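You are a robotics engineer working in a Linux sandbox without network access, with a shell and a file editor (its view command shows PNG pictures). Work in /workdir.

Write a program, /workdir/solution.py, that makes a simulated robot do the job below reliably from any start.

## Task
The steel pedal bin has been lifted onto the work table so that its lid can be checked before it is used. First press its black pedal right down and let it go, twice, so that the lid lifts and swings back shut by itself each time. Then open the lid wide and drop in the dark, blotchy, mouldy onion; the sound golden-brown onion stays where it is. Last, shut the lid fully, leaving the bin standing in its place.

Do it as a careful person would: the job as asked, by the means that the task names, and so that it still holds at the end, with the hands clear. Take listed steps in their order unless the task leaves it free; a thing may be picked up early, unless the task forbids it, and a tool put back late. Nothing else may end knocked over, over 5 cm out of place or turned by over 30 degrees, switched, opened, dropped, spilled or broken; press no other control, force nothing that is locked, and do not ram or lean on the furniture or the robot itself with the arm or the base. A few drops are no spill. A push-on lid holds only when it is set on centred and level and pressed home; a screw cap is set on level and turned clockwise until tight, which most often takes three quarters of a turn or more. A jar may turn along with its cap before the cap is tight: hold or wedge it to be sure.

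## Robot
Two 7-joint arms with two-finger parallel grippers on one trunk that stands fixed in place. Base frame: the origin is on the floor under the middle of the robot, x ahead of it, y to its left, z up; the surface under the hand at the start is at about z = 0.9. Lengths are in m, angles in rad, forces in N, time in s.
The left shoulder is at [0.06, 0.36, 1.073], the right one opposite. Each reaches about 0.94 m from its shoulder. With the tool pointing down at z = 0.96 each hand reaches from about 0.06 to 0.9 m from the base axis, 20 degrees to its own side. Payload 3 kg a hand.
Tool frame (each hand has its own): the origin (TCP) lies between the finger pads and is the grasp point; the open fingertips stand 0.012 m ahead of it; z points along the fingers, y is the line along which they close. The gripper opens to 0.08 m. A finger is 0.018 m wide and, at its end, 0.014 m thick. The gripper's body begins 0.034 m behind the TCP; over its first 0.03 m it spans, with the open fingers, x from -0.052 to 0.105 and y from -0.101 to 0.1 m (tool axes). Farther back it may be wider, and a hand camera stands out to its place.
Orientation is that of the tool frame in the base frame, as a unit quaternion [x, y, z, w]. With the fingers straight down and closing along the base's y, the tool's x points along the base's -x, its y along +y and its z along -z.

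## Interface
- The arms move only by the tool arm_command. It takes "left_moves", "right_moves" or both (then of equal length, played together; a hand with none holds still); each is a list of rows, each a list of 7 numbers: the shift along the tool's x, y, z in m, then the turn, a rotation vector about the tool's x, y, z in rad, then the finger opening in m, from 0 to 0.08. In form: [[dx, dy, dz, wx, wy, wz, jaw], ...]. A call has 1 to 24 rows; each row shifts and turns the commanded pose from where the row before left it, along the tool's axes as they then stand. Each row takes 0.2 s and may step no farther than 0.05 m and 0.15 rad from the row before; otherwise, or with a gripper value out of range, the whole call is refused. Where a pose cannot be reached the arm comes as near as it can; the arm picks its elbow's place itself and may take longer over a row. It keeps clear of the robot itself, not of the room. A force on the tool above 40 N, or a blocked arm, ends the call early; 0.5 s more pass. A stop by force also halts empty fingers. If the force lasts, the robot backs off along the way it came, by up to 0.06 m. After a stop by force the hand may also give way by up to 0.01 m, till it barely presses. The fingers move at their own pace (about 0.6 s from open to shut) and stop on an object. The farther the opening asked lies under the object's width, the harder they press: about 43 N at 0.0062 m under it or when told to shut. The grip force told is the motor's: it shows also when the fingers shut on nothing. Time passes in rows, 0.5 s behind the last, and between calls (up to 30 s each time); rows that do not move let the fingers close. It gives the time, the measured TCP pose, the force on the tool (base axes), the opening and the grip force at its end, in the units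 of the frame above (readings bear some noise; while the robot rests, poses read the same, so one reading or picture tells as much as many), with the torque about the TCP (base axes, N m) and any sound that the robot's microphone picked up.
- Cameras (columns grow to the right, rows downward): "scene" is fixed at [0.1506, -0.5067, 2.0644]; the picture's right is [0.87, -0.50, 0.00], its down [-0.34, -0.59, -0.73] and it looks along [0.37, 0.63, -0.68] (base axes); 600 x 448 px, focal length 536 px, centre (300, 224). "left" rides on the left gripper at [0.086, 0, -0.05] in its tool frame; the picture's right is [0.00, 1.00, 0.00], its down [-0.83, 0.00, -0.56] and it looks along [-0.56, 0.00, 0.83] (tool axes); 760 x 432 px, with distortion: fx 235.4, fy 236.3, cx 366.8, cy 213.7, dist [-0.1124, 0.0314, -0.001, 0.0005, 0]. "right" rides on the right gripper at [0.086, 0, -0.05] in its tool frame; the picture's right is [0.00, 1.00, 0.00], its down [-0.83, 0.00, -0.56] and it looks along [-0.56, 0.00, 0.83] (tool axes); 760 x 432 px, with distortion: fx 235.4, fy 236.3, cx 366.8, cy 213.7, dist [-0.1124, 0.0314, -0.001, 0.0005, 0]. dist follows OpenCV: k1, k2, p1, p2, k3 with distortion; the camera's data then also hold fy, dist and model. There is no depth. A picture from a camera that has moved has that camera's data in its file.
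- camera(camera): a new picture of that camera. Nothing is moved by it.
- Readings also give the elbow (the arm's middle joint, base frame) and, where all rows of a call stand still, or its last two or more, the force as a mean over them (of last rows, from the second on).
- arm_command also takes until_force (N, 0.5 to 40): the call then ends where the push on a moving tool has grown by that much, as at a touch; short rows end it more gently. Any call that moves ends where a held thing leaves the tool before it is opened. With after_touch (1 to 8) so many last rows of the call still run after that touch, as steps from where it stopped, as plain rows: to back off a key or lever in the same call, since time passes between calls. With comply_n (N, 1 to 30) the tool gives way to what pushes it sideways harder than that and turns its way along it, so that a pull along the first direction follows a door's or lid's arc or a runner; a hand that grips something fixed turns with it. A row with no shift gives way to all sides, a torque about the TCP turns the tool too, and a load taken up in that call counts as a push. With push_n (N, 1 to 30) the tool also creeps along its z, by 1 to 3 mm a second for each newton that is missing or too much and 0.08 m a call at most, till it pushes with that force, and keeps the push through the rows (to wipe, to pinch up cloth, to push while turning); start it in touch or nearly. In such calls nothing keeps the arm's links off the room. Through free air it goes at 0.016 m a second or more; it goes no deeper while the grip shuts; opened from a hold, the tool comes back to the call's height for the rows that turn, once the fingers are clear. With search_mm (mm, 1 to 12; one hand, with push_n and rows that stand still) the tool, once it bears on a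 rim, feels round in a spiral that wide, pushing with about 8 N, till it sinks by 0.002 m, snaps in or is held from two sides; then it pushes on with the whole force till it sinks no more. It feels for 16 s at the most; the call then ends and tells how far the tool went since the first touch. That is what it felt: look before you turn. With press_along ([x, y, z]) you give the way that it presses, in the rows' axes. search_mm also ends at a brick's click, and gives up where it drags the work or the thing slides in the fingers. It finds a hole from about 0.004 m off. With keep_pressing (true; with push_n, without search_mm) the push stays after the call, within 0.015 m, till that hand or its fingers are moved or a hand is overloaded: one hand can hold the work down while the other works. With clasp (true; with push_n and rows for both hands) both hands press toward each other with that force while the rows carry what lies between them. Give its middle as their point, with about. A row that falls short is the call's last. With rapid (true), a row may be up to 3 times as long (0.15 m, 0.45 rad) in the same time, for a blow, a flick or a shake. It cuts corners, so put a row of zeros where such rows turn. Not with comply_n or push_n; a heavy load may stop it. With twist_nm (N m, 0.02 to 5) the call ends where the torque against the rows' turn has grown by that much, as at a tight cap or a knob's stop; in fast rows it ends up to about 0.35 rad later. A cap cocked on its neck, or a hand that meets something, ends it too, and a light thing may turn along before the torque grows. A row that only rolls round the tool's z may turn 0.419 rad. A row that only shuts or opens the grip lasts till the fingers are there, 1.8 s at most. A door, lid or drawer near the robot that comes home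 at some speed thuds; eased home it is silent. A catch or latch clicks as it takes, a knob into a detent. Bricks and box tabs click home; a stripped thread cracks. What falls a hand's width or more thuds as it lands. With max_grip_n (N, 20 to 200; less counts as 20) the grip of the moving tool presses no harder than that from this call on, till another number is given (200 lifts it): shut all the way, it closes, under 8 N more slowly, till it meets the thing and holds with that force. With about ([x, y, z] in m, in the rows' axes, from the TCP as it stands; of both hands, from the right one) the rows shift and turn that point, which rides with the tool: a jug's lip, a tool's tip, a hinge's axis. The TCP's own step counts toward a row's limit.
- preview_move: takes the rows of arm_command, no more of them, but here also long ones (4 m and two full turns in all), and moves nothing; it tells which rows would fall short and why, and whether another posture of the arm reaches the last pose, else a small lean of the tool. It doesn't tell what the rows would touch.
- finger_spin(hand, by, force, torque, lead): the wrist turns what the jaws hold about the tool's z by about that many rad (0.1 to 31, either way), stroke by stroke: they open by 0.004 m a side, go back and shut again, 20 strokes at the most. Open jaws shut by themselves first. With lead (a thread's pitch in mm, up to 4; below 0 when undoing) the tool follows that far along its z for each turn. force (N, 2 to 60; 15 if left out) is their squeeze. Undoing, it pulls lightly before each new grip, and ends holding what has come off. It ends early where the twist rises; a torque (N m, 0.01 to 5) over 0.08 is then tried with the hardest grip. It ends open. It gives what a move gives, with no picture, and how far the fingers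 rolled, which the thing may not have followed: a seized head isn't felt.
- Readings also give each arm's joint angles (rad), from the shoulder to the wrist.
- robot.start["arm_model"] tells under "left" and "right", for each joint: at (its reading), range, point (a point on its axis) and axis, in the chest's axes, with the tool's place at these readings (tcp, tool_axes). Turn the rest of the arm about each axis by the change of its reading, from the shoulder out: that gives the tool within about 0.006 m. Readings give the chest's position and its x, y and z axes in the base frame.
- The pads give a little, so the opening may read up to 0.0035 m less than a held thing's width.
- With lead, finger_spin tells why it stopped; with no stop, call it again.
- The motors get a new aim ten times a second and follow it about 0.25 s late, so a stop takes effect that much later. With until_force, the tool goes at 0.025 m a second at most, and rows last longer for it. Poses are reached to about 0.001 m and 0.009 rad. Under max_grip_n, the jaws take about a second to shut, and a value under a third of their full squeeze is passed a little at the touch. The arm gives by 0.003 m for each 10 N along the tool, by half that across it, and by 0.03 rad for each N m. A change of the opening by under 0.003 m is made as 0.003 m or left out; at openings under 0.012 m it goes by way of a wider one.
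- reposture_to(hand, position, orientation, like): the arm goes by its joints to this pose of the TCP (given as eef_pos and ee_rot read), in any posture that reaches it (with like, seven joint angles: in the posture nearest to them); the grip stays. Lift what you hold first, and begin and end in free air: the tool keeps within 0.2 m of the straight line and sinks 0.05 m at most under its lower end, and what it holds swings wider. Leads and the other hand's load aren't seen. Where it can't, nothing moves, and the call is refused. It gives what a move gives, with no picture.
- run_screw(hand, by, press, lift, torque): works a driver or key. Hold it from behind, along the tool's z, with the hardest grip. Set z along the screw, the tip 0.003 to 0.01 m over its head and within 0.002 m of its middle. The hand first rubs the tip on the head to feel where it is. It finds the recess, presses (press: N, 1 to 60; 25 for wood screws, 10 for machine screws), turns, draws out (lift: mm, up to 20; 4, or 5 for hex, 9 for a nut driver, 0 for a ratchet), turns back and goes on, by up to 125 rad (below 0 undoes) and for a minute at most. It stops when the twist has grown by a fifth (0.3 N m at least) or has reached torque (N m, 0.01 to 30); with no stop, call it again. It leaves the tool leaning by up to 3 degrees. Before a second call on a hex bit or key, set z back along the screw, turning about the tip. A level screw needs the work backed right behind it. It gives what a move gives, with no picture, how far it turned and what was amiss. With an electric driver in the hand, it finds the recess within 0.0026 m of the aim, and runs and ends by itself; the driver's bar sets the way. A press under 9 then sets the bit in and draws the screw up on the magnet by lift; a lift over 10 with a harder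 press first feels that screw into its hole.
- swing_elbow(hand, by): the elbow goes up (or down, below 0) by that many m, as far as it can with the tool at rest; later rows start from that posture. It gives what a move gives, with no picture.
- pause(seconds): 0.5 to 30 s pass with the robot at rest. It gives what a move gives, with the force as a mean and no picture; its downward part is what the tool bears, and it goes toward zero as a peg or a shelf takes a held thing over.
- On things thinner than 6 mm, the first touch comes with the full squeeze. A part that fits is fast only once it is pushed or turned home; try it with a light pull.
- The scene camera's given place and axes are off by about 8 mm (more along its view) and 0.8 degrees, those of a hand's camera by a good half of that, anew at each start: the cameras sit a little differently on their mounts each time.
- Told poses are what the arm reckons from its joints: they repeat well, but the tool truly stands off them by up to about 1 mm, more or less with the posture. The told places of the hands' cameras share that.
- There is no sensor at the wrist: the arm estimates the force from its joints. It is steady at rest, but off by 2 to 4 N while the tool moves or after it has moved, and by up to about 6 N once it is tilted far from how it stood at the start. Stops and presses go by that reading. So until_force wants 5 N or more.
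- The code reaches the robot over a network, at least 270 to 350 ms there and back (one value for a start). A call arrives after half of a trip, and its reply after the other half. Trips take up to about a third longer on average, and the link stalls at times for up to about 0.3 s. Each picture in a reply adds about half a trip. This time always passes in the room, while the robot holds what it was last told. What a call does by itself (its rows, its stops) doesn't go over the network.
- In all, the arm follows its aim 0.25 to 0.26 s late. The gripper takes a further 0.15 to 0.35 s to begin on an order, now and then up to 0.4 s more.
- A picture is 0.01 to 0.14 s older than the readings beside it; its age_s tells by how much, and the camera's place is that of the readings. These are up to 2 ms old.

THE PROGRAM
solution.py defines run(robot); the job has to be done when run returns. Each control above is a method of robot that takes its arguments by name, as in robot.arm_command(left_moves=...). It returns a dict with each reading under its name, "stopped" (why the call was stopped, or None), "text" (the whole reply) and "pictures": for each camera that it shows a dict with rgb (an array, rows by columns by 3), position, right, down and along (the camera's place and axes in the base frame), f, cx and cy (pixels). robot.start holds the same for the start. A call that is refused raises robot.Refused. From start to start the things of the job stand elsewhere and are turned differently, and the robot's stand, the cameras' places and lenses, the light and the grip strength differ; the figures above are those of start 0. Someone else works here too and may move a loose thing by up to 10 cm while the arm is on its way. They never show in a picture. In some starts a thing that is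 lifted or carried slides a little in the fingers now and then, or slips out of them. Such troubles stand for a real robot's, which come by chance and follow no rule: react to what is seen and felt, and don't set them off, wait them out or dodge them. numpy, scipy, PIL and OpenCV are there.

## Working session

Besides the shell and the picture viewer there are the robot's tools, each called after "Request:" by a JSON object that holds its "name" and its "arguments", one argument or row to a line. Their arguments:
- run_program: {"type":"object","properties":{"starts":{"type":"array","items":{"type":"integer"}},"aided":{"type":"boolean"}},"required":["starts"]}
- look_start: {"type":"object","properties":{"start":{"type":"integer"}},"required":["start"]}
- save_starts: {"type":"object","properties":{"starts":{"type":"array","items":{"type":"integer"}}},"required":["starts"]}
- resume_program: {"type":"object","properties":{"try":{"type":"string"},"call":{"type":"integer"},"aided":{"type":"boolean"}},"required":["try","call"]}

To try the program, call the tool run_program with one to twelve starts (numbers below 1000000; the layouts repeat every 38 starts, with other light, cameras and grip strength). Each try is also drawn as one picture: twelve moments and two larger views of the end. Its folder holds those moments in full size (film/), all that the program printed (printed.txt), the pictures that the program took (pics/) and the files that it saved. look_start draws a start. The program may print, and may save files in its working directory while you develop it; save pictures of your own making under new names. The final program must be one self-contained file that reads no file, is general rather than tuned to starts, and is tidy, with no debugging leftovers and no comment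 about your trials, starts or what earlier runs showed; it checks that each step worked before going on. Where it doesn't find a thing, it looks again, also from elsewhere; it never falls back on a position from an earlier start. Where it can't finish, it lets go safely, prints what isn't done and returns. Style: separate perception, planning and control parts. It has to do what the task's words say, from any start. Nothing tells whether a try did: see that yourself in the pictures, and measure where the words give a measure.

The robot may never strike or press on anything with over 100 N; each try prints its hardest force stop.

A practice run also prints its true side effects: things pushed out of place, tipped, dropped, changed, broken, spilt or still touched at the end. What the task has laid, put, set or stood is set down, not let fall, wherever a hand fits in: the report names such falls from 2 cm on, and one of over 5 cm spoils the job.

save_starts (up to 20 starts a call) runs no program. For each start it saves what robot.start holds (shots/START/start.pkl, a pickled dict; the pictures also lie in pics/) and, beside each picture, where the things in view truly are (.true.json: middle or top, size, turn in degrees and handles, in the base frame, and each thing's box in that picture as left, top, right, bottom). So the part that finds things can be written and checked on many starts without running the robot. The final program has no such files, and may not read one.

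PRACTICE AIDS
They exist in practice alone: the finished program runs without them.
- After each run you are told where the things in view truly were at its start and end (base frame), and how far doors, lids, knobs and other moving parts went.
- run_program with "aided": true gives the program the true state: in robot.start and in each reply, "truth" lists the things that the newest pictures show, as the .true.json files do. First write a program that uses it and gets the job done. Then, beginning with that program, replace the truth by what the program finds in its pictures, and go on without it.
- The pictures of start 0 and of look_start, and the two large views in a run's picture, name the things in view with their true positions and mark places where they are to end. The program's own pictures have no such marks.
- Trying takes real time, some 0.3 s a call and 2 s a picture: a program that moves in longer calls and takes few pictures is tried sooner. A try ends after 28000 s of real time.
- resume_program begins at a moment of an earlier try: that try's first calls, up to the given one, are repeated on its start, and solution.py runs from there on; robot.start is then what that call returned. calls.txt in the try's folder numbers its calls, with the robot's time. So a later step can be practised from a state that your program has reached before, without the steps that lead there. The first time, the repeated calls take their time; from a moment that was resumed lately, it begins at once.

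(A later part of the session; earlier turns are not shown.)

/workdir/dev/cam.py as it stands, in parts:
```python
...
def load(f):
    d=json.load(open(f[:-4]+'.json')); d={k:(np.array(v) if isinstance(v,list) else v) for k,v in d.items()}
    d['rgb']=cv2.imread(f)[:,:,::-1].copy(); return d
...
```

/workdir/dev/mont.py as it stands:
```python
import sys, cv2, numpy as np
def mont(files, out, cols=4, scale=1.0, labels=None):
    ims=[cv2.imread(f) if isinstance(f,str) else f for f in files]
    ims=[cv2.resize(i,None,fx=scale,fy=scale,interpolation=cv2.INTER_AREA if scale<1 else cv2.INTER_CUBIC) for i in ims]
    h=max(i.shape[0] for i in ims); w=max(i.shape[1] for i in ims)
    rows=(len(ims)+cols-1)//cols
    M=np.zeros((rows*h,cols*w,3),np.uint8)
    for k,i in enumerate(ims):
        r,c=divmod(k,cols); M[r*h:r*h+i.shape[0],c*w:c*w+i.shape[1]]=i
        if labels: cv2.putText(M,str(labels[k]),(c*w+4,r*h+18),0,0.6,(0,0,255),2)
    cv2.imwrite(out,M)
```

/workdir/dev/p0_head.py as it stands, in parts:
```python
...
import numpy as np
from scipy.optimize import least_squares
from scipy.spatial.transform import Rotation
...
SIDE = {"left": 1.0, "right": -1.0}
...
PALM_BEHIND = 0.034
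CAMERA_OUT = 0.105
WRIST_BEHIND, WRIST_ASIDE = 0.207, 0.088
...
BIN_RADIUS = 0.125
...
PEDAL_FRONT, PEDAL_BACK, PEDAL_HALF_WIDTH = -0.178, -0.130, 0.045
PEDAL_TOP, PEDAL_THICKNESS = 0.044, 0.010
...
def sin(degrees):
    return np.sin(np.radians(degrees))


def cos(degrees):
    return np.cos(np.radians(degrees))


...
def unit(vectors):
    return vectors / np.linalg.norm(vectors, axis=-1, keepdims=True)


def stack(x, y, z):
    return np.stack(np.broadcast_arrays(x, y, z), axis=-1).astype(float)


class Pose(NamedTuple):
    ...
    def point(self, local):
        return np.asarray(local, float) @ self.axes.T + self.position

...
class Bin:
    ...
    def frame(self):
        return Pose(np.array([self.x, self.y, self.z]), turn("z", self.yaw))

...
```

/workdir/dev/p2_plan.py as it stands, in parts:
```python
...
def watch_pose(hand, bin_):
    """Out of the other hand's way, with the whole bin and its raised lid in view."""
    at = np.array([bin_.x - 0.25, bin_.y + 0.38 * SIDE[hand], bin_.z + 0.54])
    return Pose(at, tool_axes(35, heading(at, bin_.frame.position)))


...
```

View /workdir/dev/m1.png

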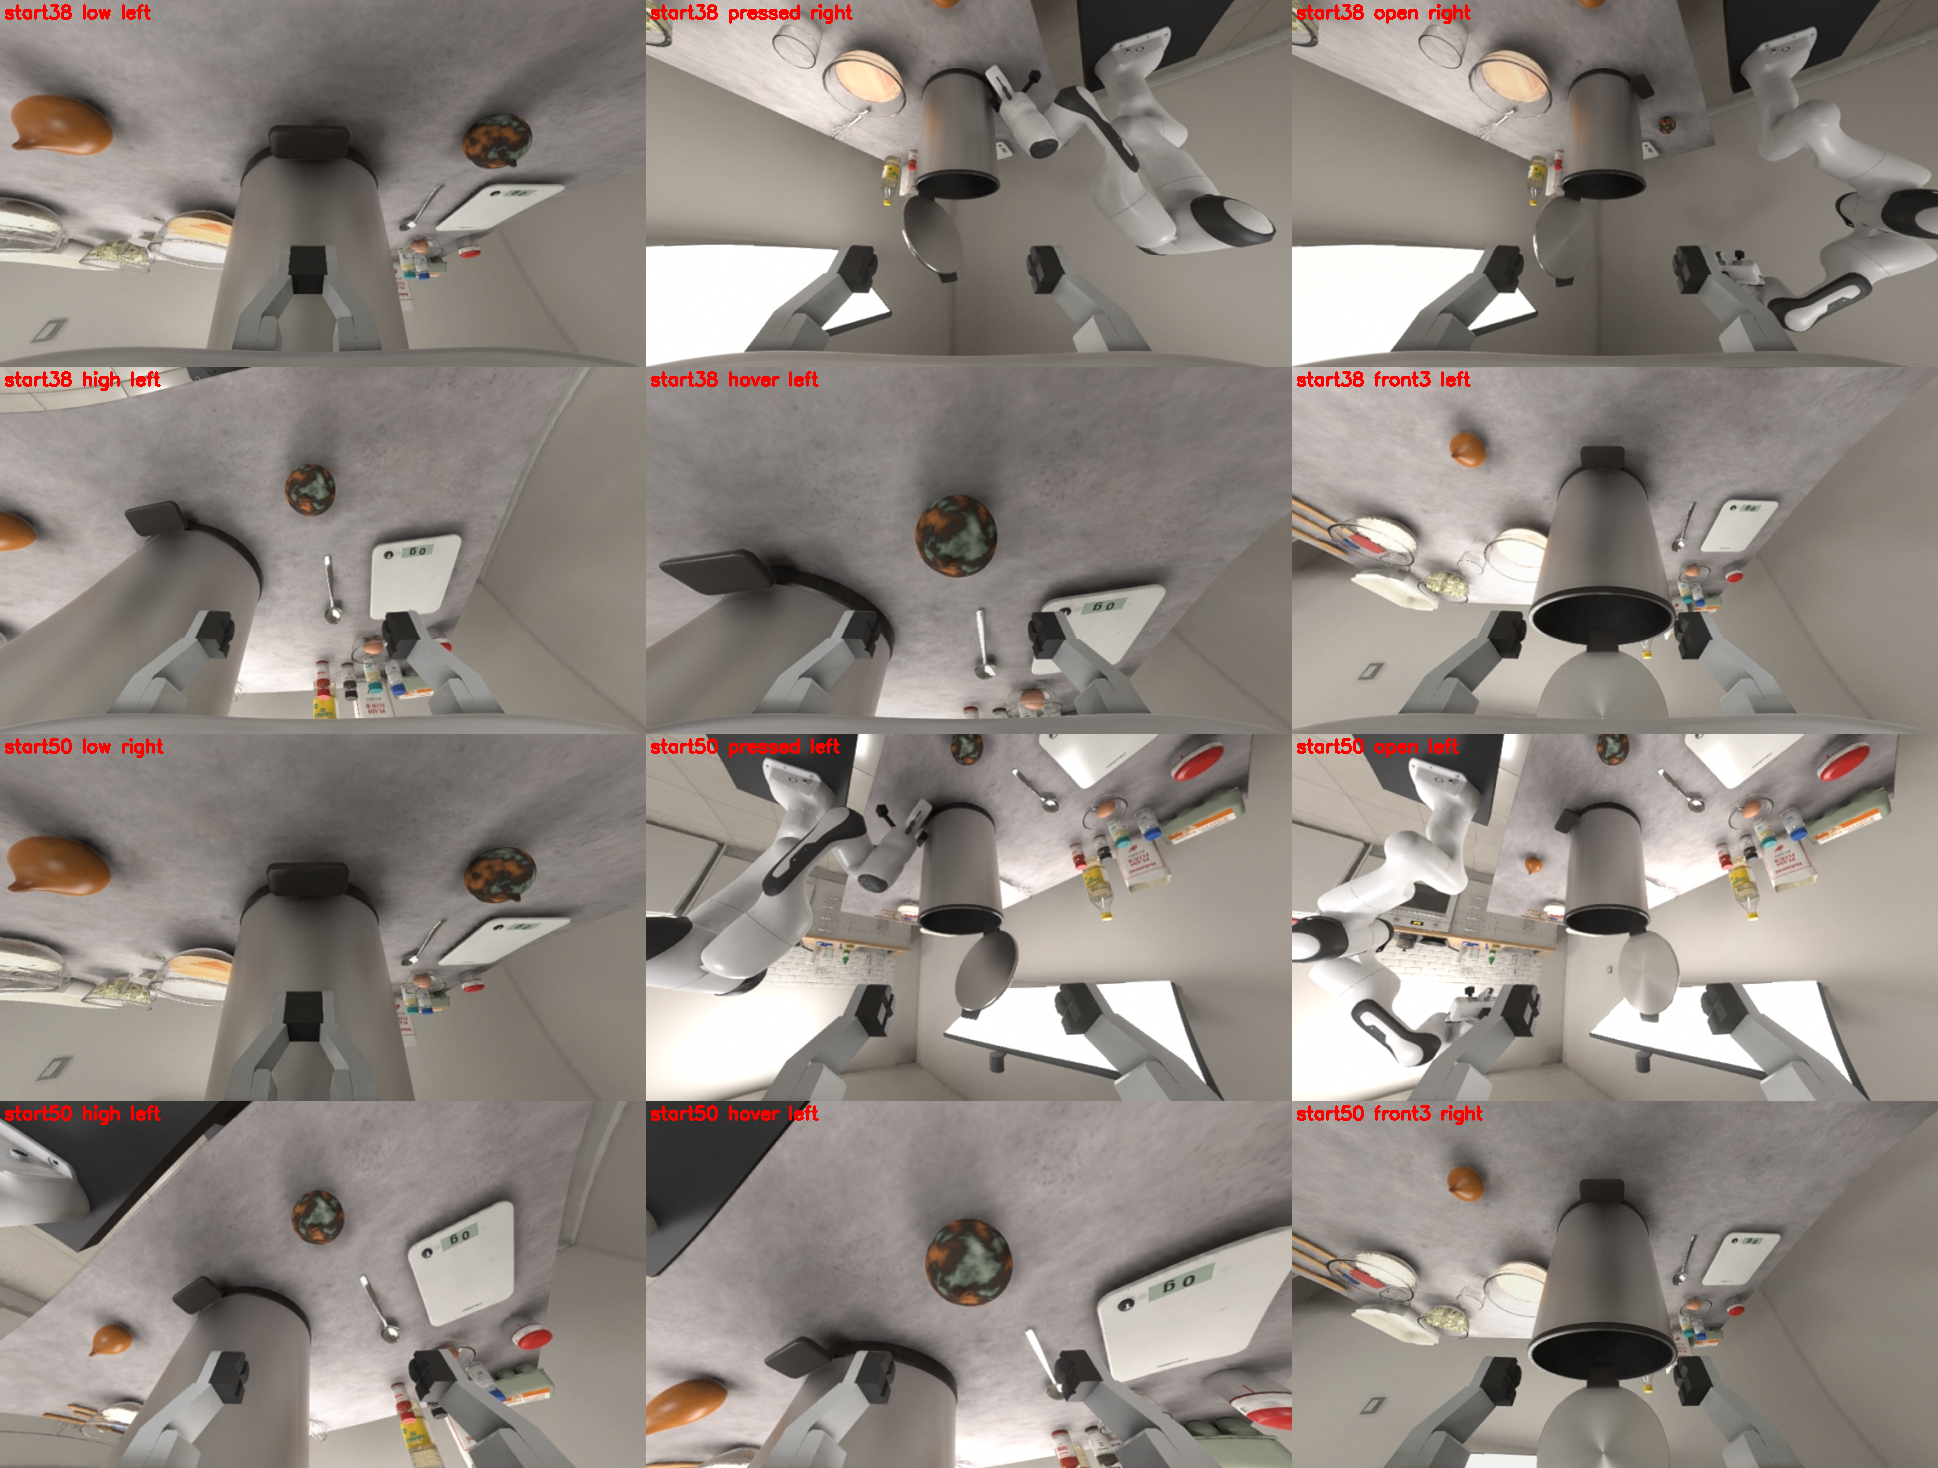

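```bash
cd /workdir; cat > dev/p1_see.py <<'EOF'
# --------------------------------------------------------------------------------------
# Perception
# --------------------------------------------------------------------------------------

class View:
    """A hand camera's picture, in which points of the room can be looked up."""

    def __init__(self, picture, tool, gap, mount_shift):
        self.tool, self.gap = tool, gap
        self.camera = Pose(np.asarray(picture["position"]) + tool.axes @ mount_shift,
                           np.column_stack([picture[key] for key in ("right", "down", "along")]))
        self.focal = np.array([picture["f"], picture.get("fy", picture["f"])])
        self.centre = np.array([picture["cx"], picture["cy"]])
        self.distortion = picture.get("dist", np.zeros(5))
        self.rgb = cv2.GaussianBlur(np.asarray(picture["rgb"], np.float32), (0, 0), 0.6)
        self.shade = self.rgb.mean(axis=2)
        self.shade_of_room = np.where(self.hand_mask(), np.nan, self.shade)
        self.blue_of_room = np.where(self.hand_mask(), np.nan, self.rgb[:, :, 2])

    def project(self, points):
        """Pixels (column, row) of points; not a number where they are far out of view."""
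        local = self.camera.local(points)
        in_front = local[..., 2] > 0.4 * np.linalg.norm(local[..., :2], axis=-1)
        depth = np.where(in_front, local[..., 2], np.nan)
        x, y = local[..., 0] / depth, local[..., 1] / depth
        k1, k2, p1, p2, k3 = self.distortion
        r2 = x * x + y * y
        scale = 1 + r2 * (k1 + r2 * (k2 + r2 * k3))
        bent = np.stack([x * scale + 2 * p1 * x * y + p2 * (r2 + 2 * x * x),
                         y * scale + 2 * p2 * x * y + p1 * (r2 + 2 * y * y)], axis=-1)
        return bent * self.focal + self.centre

    def hand_mask(self):
        """The pixels that the hand's own fingers and palm hide."""
        mask = np.zeros(self.shade.shape, np.uint8)
        sections = [(0.011, -0.003, 0.016, 0.014), (0.012, -0.003, 0.024, -0.008),
                    (0.016, 0.0, 0.034, -PALM_BEHIND)]
        for side in SIDE.values():
            corners = [[x, side * (self.gap / 2 + y), z] for half, inner, outer, z in sections
                       for x in (-half, half) for y in (inner, outer)]
            pixels = self.project(self.tool.point(corners)).astype(np.int32)
            cv2.fillConvexPoly(mask, cv2.convexHull(pixels), 1)
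        mask[int(self.project(self.tool.point([0.027, 0, -PALM_BEHIND]))[1]):] = 1
        return mask > 0

    def read(self, image, points):
        return sample(image, self.project(points))


def sample(image, pixels):
    """Values of an image at pixels; not a number outside of it."""
    where = np.nan_to_num(np.moveaxis(pixels[..., ::-1], -1, 0), nan=-9.0)
    return map_coordinates(image, where, order=1, cval=np.nan)


def contrast(light, dark):
    """How much brighter one value is than another, limited; nothing where either is unseen."""
    return np.nan_to_num(np.clip(np.log((light + 8) / (dark + 8)), -0.3, 0.5))


def make_edges(points, along, inward):
    """Edges of a dark part: each a point, one next to it on the edge, and one in the dark."""
    return np.stack([points, points + 0.001 * along, points + 0.001 * np.asarray(inward)], axis=-2)


def straight_edges(start, end, inward, count):
    return make_edges(np.linspace(start, end, count), unit(np.subtract(end, start)), inward)


def match_edges(view, image, edges, reach):
    """For each edge: the nearest clear dark-to-light step across it, its normal and its height."""
    pixels = view.project(edges)
    normals = unit(pixels[:, 1] - pixels[:, 0])[:, ::-1] * [1, -1]
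    normals *= -np.sign(np.sum(normals * (pixels[:, 2] - pixels[:, 0]), axis=1))[:, None]
    offsets = np.arange(-reach - 1, reach + 1.01, 0.25)
    profile = sample(image, pixels[:, :1] + offsets[:, None] * normals[:, None])
    dark, light, offsets = profile[:, :-8], profile[:, 8:], offsets[4:-4]
    best = np.argmax(np.nan_to_num(light - dark) * np.exp(-0.5 * (offsets / reach) ** 2 * 0.5), axis=1)
    each = np.arange(len(edges))
    height = contrast(light[each, best], dark[each, best])
    height[np.isnan(profile).any(axis=1)] = np.nan
    return pixels[:, 0] + offsets[best, None] * normals, normals, height


def fit_edges(sights, edges_of, guess, leeway, reaches):
    """Adjust values till a model's edges lie on the steps in the sights (view, image).

    Gives the values, and which of the edges in view agree with the pictures.
    """
    def misses(values, matches):
        return np.concatenate([
            np.where(height > 0.1, np.sum((view.project(edges_of(values, view)[:, 0]) - steps)
                                          * normals, axis=1), np.nan)
            for (view, _), (steps, normals, height) in zip(sights, matches)])

    values = guess = np.asarray(guess, float)
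    for reach in reaches:
        matches = [match_edges(view, image, edges_of(values, view), reach) for view, image in sights]
        values = least_squares(
            lambda trial: np.append(np.nan_to_num(misses(trial, matches)), (trial - guess) / leeway),
            values, x_scale=leeway, loss="cauchy", f_scale=reach / 3).x
    in_view = np.concatenate([~np.isnan(height) for _, _, height in matches])
    return values, (np.abs(misses(values, matches)) < 1.5)[in_view]


def pad_edges(gap):
    """The outline (tool frame) of the black finger pads as the hand's camera sees it."""
    near, far, tip, heel, back = PAD
    y = gap / 2
    one = np.vstack([
        straight_edges([near, y + 0.003, tip], [near, y + 0.008, tip], [0, 0, -1], 6),
        straight_edges([near, y + back, -0.003], [near, y + back, 0.009], [0, -1, 0], 8),
        straight_edges([0.006, y + back - 0.0008, heel], [-0.006, y + back - 0.0008, heel], [0, -1, 0], 6),
        straight_edges([far, y + 0.003, heel], [far, y + 0.008, heel], [1, 0, 0], 6)])
    return np.vstack([one, one * [1, -1, 1]])


def find_mount_shift(view):
    """How far (tool frame) the camera sits from its given place, judged by the finger pads."""
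    edges = pad_edges(view.gap)
    inward = edges[:, 2] - edges[:, 0]
    steps = np.arange(-0.012, 0.0121, 0.001)
    shifts = stack(*np.meshgrid(steps, steps, steps)).reshape(-1, 1, 3)
    light, dark = [view.read(view.shade, view.tool.point(edges[:, 0] + way * inward - shifts))
                   for way in (-1.5, 1.5)]
    guess = shifts[np.argmax(contrast(light, dark).mean(axis=1)), 0]
    shift, agreed = fit_edges([(view, view.shade)], lambda trial, _: view.tool.point(edges - trial),
                              guess, [0.01] * 3, (4, 2))
    return shift if agreed.sum() > 0.7 * len(edges) else None
EOF
sed -i 's/^from scipy.optimize import least_squares/from scipy.ndimage import map_coordinates\nfrom scipy.optimize import least_squares/' dev/p0_head.py
sed -i 's/^CAMERA_OUT = 0.105/PAD = [0.009, -0.009, 0.012, -0.0055, 0.0105]\nCAMERA_OUT = 0.105/' dev/p0_head.py
cat > dev/tl.py <<'EOF'
import pickle,glob,sys,numpy as np,cv2
sys.path.insert(0,'/workdir/dev')
from mont import mont
np.set_printoptions(precision=4,suppress=True,linewidth=200)
import types
S=types.ModuleType('S'); sys.modules['S']=S
exec(''.join(open('/workdir/dev/'+f).read() for f in ['p0_head.py','p1_see.py','p2_plan.py']),S.__dict__)
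def mkview(l,shift=np.zeros(3)):
    r=l['reading']; h=l['cam']
    tool=S.Pose(np.array(r[h+'_eef_pos']),S.Rotation.from_quat(r[h+'_ee_rot']).as_matrix())
    return S.View(l['pic'],tool,r[h+'_finger_gap'],shift)
def logs():
    for f in sorted(glob.glob('/workdir/runs/*/log.pkl')):
        L=pickle.load(open(f,'rb'))
        if isinstance(L,list) and L and 'tag' in L[0] and L[0].get('truth'): yield f.split('/')[-2],L
def shots():
    for k in range(20):
        s=pickle.load(open(f'/workdir/shots/{k}/start.pkl','rb'))
        for h in('left','right'): yield k,dict(cam=h,pic=s['pictures'][h],reading=s,tag='start')
def T(l,n): return [x for x in l['truth'] if x['name']==n][0]
def truebin(l):
    c=T(l,'pedal bin'); return S.Bin(c['centre'][0],c['centre'][1],0.9,c['yaw']+90)
def draw(view,edges,z=3,box=None,im=None):
    im=cv2.resize((255*(view.rgb[:,:,::-1]/255)**0.7).astype(np.uint8),None,fx=z,fy=z,interpolation=cv2.INTER_CUBIC) if im is None else im
    P=view.project(edges[:,0] if edges.ndim==3 else edges)
    for p in P:
        if np.isfinite(p).all(): cv2.circle(im,(int((p[0]+.5)*z),int((p[1]+.5)*z)),1,(0,0,255),-1)
    return im if box is None else im[box[1]*z:box[3]*z,box[0]*z:box[2]*z]
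EOF
cat > dev/t1.py <<'EOF'
from tl import *
import time
A=[]
for k,l in shots():
    t=time.time(); s=S.find_mount_shift(mkview(l)); print(k,l['cam'],None if s is None else (s*1000).round(1),end=' | ')
    if s is not None: A.append(s)
print('\n',np.mean(A,0)*1000,np.std(A,0)*1000,time.time()-t)
ims=[]
for r,L in logs():
    for l in L:
        if l['tag'] in('survey','watch','front'):
            s=S.find_mount_shift(mkview(l)); print(r,l['tag'],l['cam'],None if s is None else (s*1000).round(1))
            if l['tag']=='survey' and l['cam']=='right' and len(ims)<3:
                v=mkview(l,s); v.rgb[v.hand_mask()]*=[0.8,1,0.8]; ims.append(draw(v,v.tool.point(S.pad_edges(v.gap)),4,(130,270,600,432)))
mont(ims,'/workdir/dev/m1.png',1,1)
EOF
cd dev; python3 t1.py
```

```text
0 left None | 0 right None | 1 left [ 3.3 -3.3 -5.9] | 1 right None | 2 left [  6.   -1.7 -12.1] | 2 right None | 3 left None | 3 right None | 4 left [ 5.3 -0.   4. ] | 4 right None | 5 left None | 5 right None | 6 left None | 6 right None | 7 left None | 7 right None | 8 left [  7.8   5.2 -12.4] | 8 right None | 9 left [ 10.5  -6.6 -12.3] | 9 right None | 10 left None | 10 right None | 11 left None | 11 right None | 12 left None | 12 right None | 13 left None | 13 right None | 14 left None | 14 right None | 15 left None | 15 right None | 16 left None | 16 right None | 17 left None | 17 right None | 18 left [  1.8  -0.7 -12.3] | 18 right None | 19 left [ 4.8  3.3 -2.3] | 19 right None | 
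 [ 5.6464 -0.5334 -7.6212] [2.6577 3.6451 6.0272] 0.21655535697937012
008_start1 survey left [ 2.8 -3.9 -6.2]
008_start1 survey right [-2.   1.6  5.8]
008_start1 front right [-2.4  1.9  5.6]
008_start1 watch left [ 2.  -4.5 -6.4]
009_start3 survey left [ 4.1  1.9 -9. ]
009_start3 survey right [ 8.   1.3 -9. ]
009_start3 front right [ 8.   1.2 -9. ]
009_start3 watch left [ 3.8  2.5 -8.8]
009_start9 survey left [  9.5  -6.  -11.6]
009_start9 survey right [ 5.5 -2.   0. ]
009_start9 front right [ 4.8 -1.9  0.2]
009_start9 watch left [  8.4  -5.6 -10.7]
010_start38 survey left [ 4.1  1.3 -3.8]
010_start38 survey right [ 2.5  3.5 -0.4]
010_start38 front left [ 4.8  1.7 -3.6]
010_start38 watch right [ 3.   4.1 -1.3]
010_start41 survey left [ 3.8  2.2 -3.7]
010_start41 survey right [-2.5  1.5  7. ]
010_start41 front right [-1.1  1.8  6.7]
010_start41 watch left [ 3.3  2.4 -4.8]
010_start48 survey left [-0.7 -0.7 -1.6]
010_start48 survey right [-5.  -1.1  1.8]
010_start48 front right [-5.  -1.5  1.2]
010_start48 watch left [-0.4 -1.5 -2.1]
010_start50 survey left [-0.7 -8.4  3.8]
010_start50 survey right [5.  4.2 4. ]
010_start50 front right [4.9 3.9 3.8]
010_start50 watch left [-1.1 -9.4  3.5]
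```

View /workdir/dev/m1.png

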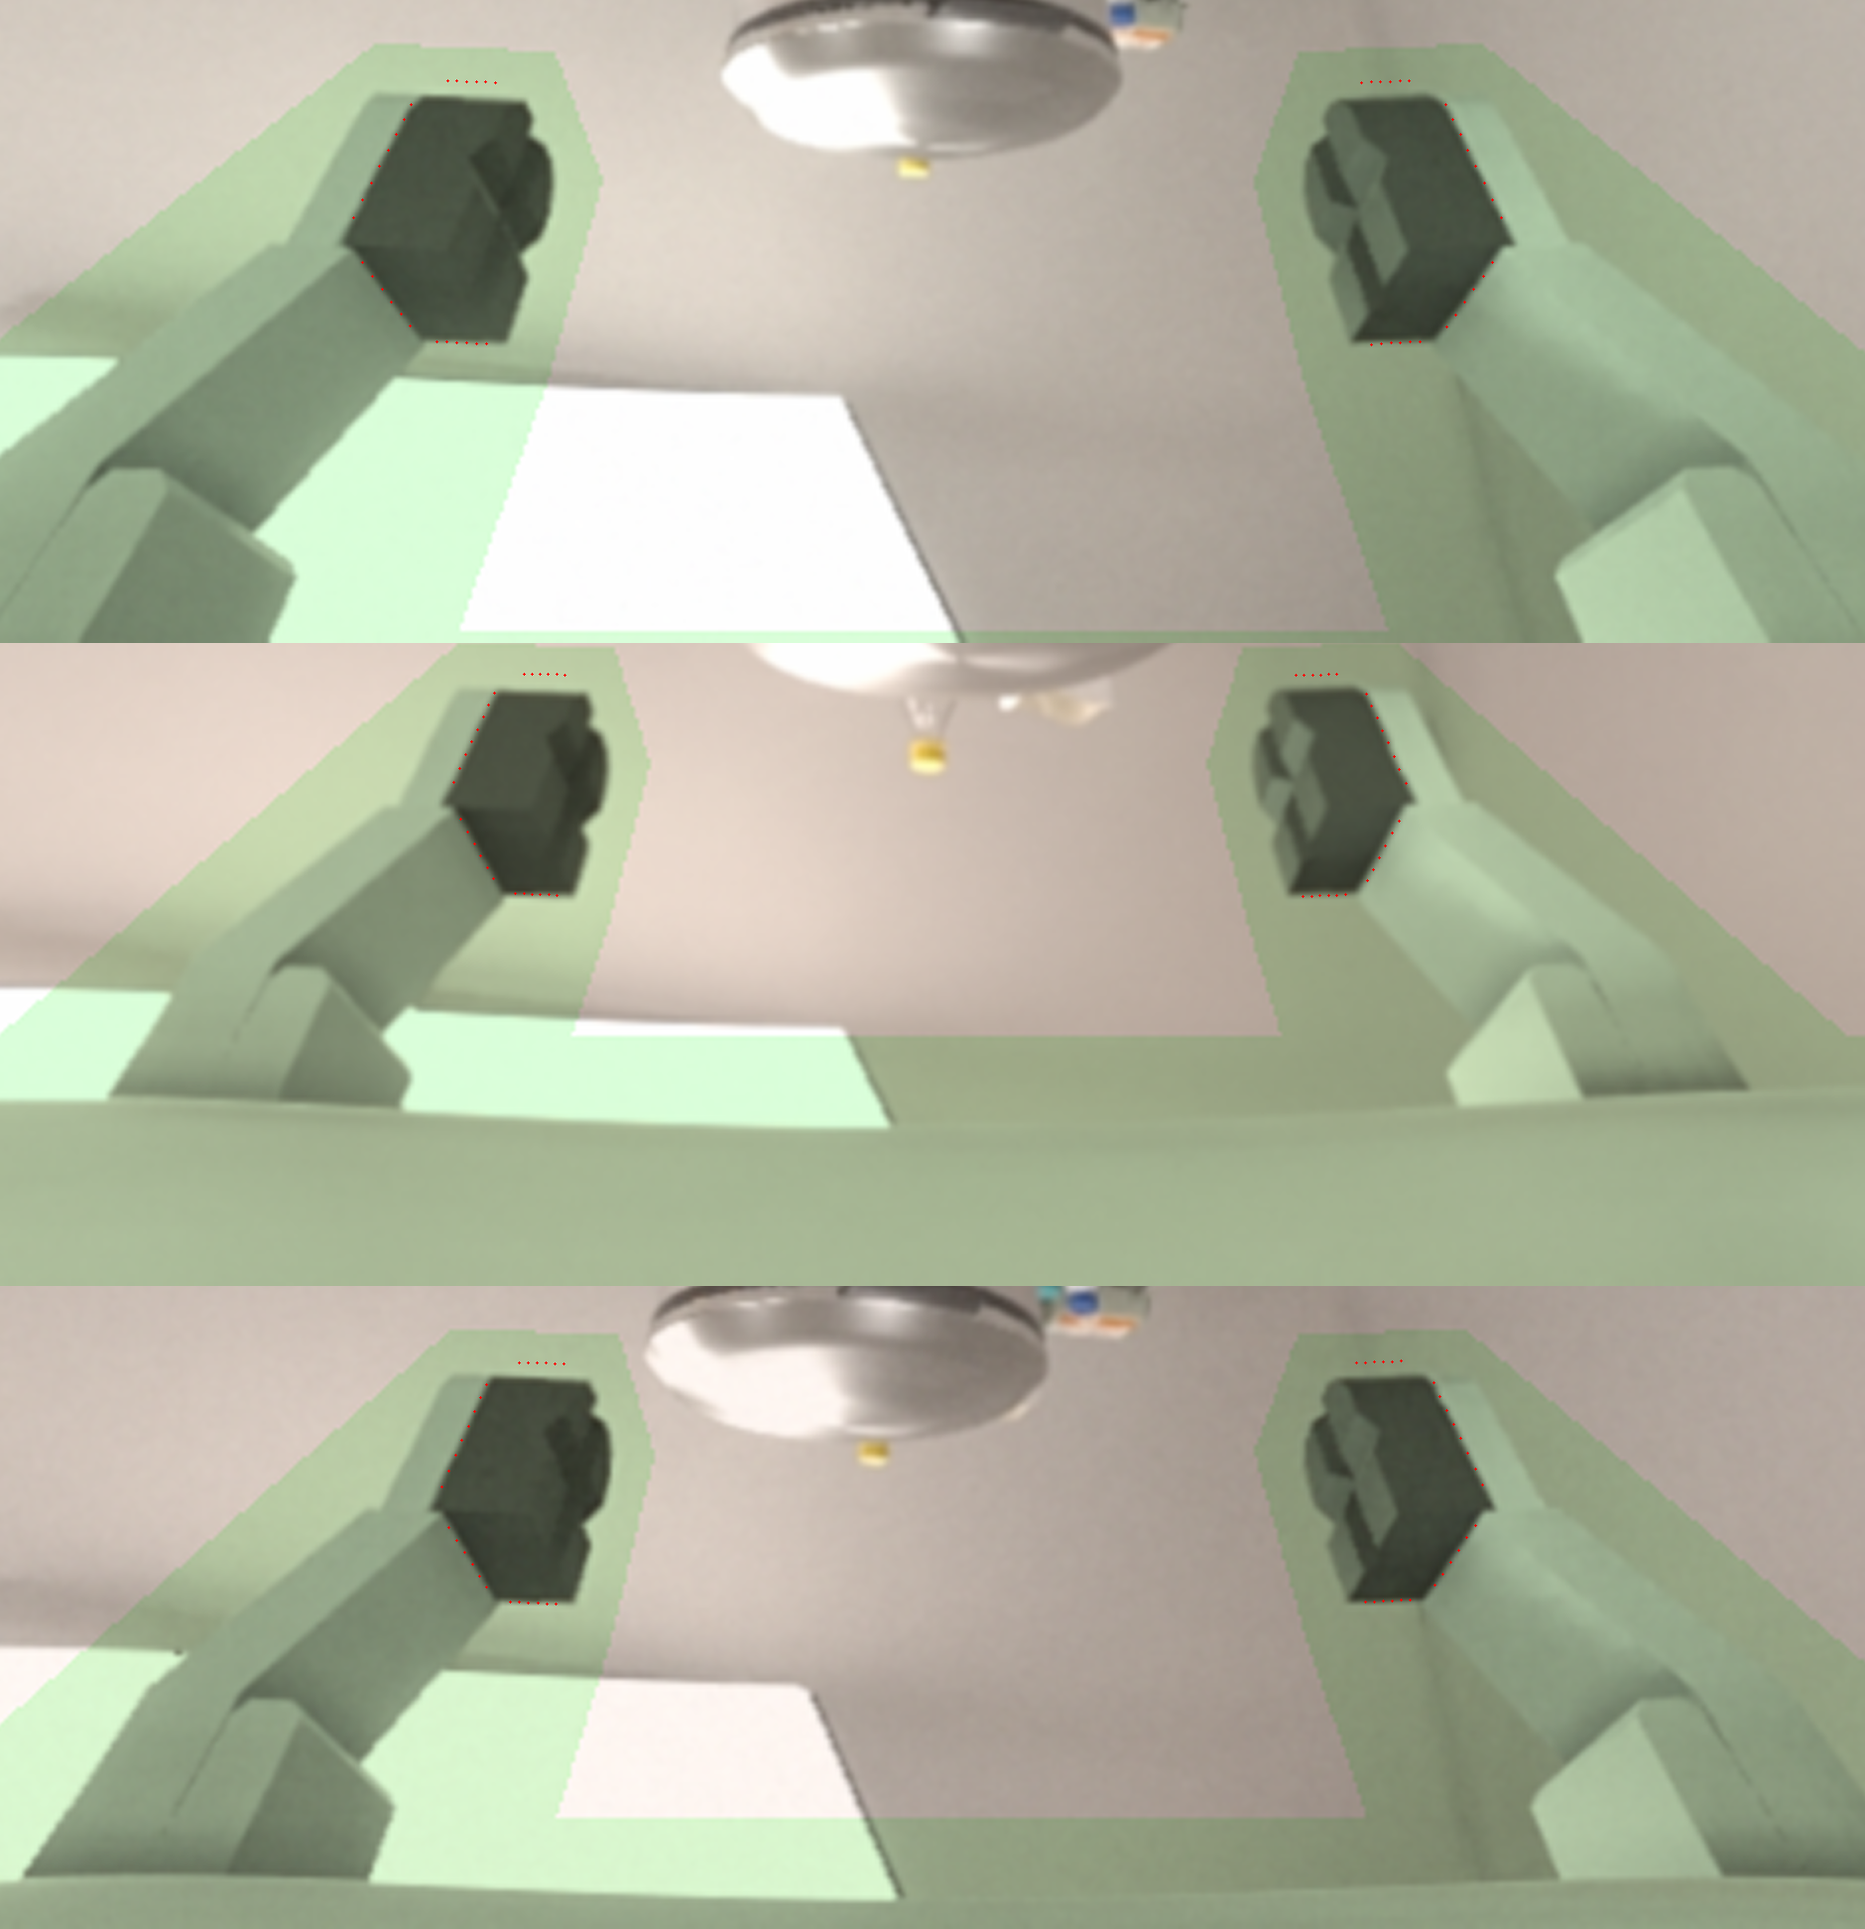

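```bash
cd /workdir; cat >> dev/p1_see.py <<'EOF'


def facing_angles(middles, view, count):
    """Angles round bins standing at these middles, on the side that faces the camera."""
    toward = view.camera.position[:2] - middles[..., :2]
    facing = np.degrees(np.arctan2(toward[..., 1], toward[..., 0]))
    distance = np.maximum(np.linalg.norm(toward, axis=-1), BIN_RADIUS)
    spread = 0.85 * np.degrees(np.arccos(BIN_RADIUS / distance))
    return facing[..., None] + spread[..., None] * np.linspace(-1, 1, count)


def circle(radius, angles, z):
    return stack(radius * cos(angles), radius * sin(angles), z)


def bin_edges(bin_, view):
    """The edges of the black foot ring, rim band and pedal that face the camera."""
    r0, r1, z1, r2, z2, front, half = BINC
    angles = facing_angles(bin_.frame.position, view, 30) - bin_.yaw
    parts = [make_edges(circle(radius, angles, z), circle(1, angles + 90, 0), [0, 0, dark_side])
             for radius, z, dark_side in [(r0, 0, 1), (r1, z1, -1), (r2, z2, 1)]]
    camera = bin_.frame.local(view.camera.position)
    z = PEDAL_TOP - PEDAL_THICKNESS * (camera[0] < PEDAL_FRONT)
    parts.append(straight_edges([front, -0.035, z], [front, 0.035, z], [1, 0, 0], 12))
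    for side in SIDE.values():
        y, z = side * half, PEDAL_TOP - PEDAL_THICKNESS * (side * camera[1] > half)
        parts.append(straight_edges([front + 0.009, y, z], [front + 0.034, y, z], [0, -side, 0], 8))
    return bin_.frame.point(np.vstack(parts))
EOF
sed -i 's/^PAD = .*/PAD = [0.009, -0.009, 0.0105, -0.0055, 0.0105]\nBINC = [0.126, 0.126, 0.02, 0.126, 0.334, -0.178, 0.045]/' dev/p0_head.py
cat > dev/t2.py <<'EOF'
from tl import *
from scipy.optimize import least_squares
import scipy.sparse as sp
R=S.Rotation
cams=[];obs=[]
for r,L in logs():
    for h in('left','right'):
        ls=[l for l in L if l['cam']==h]
        s=S.find_mount_shift(mkview(ls[0])); ci=len(cams); cams.append(np.r_[s,0,0,0]); n=0
        for l in ls:
            if l['tag'] in('survey','front','watch','low','high','hover','front3','end'):
                v=mkview(l,s); v.cam0=mkview(l).camera; obs.append((ci,v,'bin',truebin(l),l['tag']))
                if l['tag'] in('survey','watch','front'): obs.append((ci,v,'pad',None,l['tag']))
G0=np.r_[S.PAD,S.BINC]; x=np.r_[G0,np.ravel(cams)]; nG=len(G0)
def setup(x,o):
    ci,v,kind,b,_=o; c=x[nG+6*ci:nG+6*ci+6]
    v.camera=S.Pose(v.cam0.position+v.tool.axes@c[:3], v.cam0.axes@R.from_rotvec(c[3:]).as_matrix())
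    S.PAD=list(x[:5]); S.BINC=list(x[5:nG])
    return S.bin_edges(b,v) if kind=='bin' else v.tool.point(S.pad_edges(v.gap))
Gs=np.array([.0003,.002,.002,.002,.001, .002,.002,.003,.002,.003,.003,.003])
def res(x,M,split=False):
    out=[]
    for o,(st,nr,hh) in zip(obs,M):
        e=setup(x,o); out.append(np.where(hh>0.1,np.sum((o[1].project(e[:,0])-st)*nr,1),np.nan))
    if split: return out
    c=x[nG:].reshape(-1,6)
    return np.r_[np.nan_to_num(np.concatenate(out)),(x[:nG]-G0)/Gs,(c/[.004,.004,.004,.006,.006,.006]).ravel()*0.7]
for reach in(5,3,2,2):
    M=[S.match_edges(o[1],o[1].shade_of_room if o[2]=='bin' else o[1].shade,setup(x,o),reach) for o in obs]
    n=[len(m[2]) for m in M]; J=sp.lil_matrix((sum(n)+len(x),len(x))); k=0
    for o,m in zip(obs,n): J[k:k+m,:nG]=1; J[k:k+m,nG+6*o[0]:nG+6*o[0]+6]=1; k+=m
    for i in range(len(x)): J[k+i,i]=1
    x=least_squares(res,x,args=(M,),jac_sparsity=J,x_scale=0.003,loss='soft_l1',f_scale=0.5,max_nfev=15).x
    print(x[:nG])
c=x[nG:].reshape(-1,6); print(np.c_[c[:,:3]*1000,np.degrees(c[:,3:])].round(2)); print(c.mean(0)*1000,c.std(0)*1000)
out=res(x,M,True)
for tag in('survey','front','watch','low','high','hover','front3'):
    A=np.array([r for r,o in zip(out,obs) if o[2]=='bin' and o[4]==tag])
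    print(tag,[f"{np.nanmedian(A[:,a:b]):.2f}/{np.nanmedian(abs(A[:,a:b])):.2f}/{np.isfinite(A[:,a:b]).mean():.1f}" for a,b in[(0,30),(30,60),(60,90),(90,102),(102,110),(110,118)]])
A=np.array([r for r,o in zip(out,obs) if o[2]=='pad']); print(np.nanmedian(A,0).round(1))
sel=[o for o in obs if o[2]=='bin' and o[4] in('front','low','watch','front3')][-4:]
mont([draw(o[1],setup(x,o),3,(210,60,520,330)) for o in sel],'/workdir/dev/m1.png',2,1)
pickle.dump(x,open('cal.pkl','wb'))
EOF
cd dev; time python3 t2.py 2>&1 | grep -v -i warn
```

```text
  print(tag,[f"{np.nanmedian(A[:,a:b]):.2f}/{np.nanmedian(abs(A[:,a:b])):.2f}/{np.isfinite(A[:,a:b]).mean():.1f}" for a,b in[(0,30),(30,60),(60,90),(90,102),(102,110),(110,118)]])
[ 0.0065 -0.0118  0.0123 -0.0031  0.0109  0.123   0.1207  0.0233  0.1235  0.3371 -0.1733  0.046 ]
[ 0.0066 -0.0115  0.0121 -0.0032  0.0107  0.1227  0.1208  0.0248  0.1234  0.3375 -0.173   0.0462]
[ 0.0067 -0.0114  0.0121 -0.0032  0.0107  0.1227  0.1208  0.025   0.1233  0.3375 -0.173   0.0462]
[ 0.0067 -0.0114  0.0121 -0.0032  0.0107  0.1227  0.1208  0.025   0.1233  0.3374 -0.173   0.0462]
[[ 0.73 -5.25 -3.39 -0.45  0.45 -0.19]
 [-3.93  1.08  8.43 -0.48  0.37 -0.05]
 [ 1.95  2.04 -6.66 -0.09 -0.07 -0.39]
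 [ 6.34  0.85 -6.35 -0.32  0.29  0.25]
 [ 7.2  -5.95 -9.07 -0.06  0.08  0.14]
 [ 2.87 -2.53  2.25 -0.02  0.24 -0.09]
 [ 2.85  0.39 -1.22 -0.27  0.5  -0.24]
 [ 1.02  4.09  1.68 -0.28 -0.05  0.15]
 [ 1.73  2.49 -1.57 -0.25 -0.15 -0.16]
 [-4.1   0.54  8.29  0.42  0.45 -0.29]
 [-2.61 -1.48  0.3  -0.01  0.02 -0.47]
 [-6.78 -0.32  4.15 -0.33 -0.54 -0.09]
 [-3.07 -8.71  5.83  0.02  0.01  0.21]
 [ 2.62  4.14  6.01 -0.09  0.12  0.39]]
[ 0.4877 -0.6148  0.6206 -2.756   2.1408 -1.0081] [3.9169 3.6729 5.4256 3.9229 4.8225 4.2946]
survey ['0.01/0.25/0.7', '-0.00/0.25/1.0', '0.00/0.25/0.9', '0.01/0.25/1.0', '-0.00/0.25/1.0', '0.24/0.24/1.0']
front ['-0.01/0.24/0.6', '-0.00/0.25/0.9', '-0.01/0.25/1.0', '0.00/0.24/1.0', '-0.26/0.26/1.0', '-0.26/0.26/1.0']
watch ['0.00/0.24/0.9', '0.01/0.25/1.0', '-0.00/0.24/1.0', '0.00/0.24/1.0', '-0.00/0.25/1.0', '0.25/0.25/1.0']
low ['-0.26/0.26/0.5', '0.25/0.26/0.7', 'nan/nan/0.0', '-0.01/0.25/1.0', '-0.25/0.49/0.6', '-0.39/0.51/0.5']
high ['-0.00/0.25/0.8', '0.01/0.25/1.0', 'nan/nan/0.0', '-0.25/0.25/1.0', '0.48/0.48/0.9', '0.50/0.50/1.0']
hover ['0.36/0.49/0.6', '-0.23/0.49/0.5', 'nan/nan/0.0', '0.24/0.25/1.0', '0.72/0.72/0.8', '1.13/1.13/0.8']
front3 ['-0.01/0.25/0.6', '0.00/0.25/0.9', '-0.00/0.24/1.0', '-0.24/0.25/1.0', '-0.26/0.26/1.0', '-0.25/0.25/1.0']
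[ 0.1  0.3  0.  -0.  -0.3 -0.2 -0.2 -0.1  0.   0.1 -0.1 -0.1  0.   0.1 -0.5 -0.  -0.  -0.  -0.   0.   0.  -0.  -0.1 -0.2 -0.3 -0.3  0.1  0.   0.2  0.   0.   0.  -0.1  0.  -0.1 -0.2  0.   0.   0.
  0.1 -0.3  0.2  0.2  0.1  0.1  0.1  0.2  0.2 -0.  -0.  -0.  -0.2]
real	0m22.585s
user	0m21.773s
sys	0m1.012s
```

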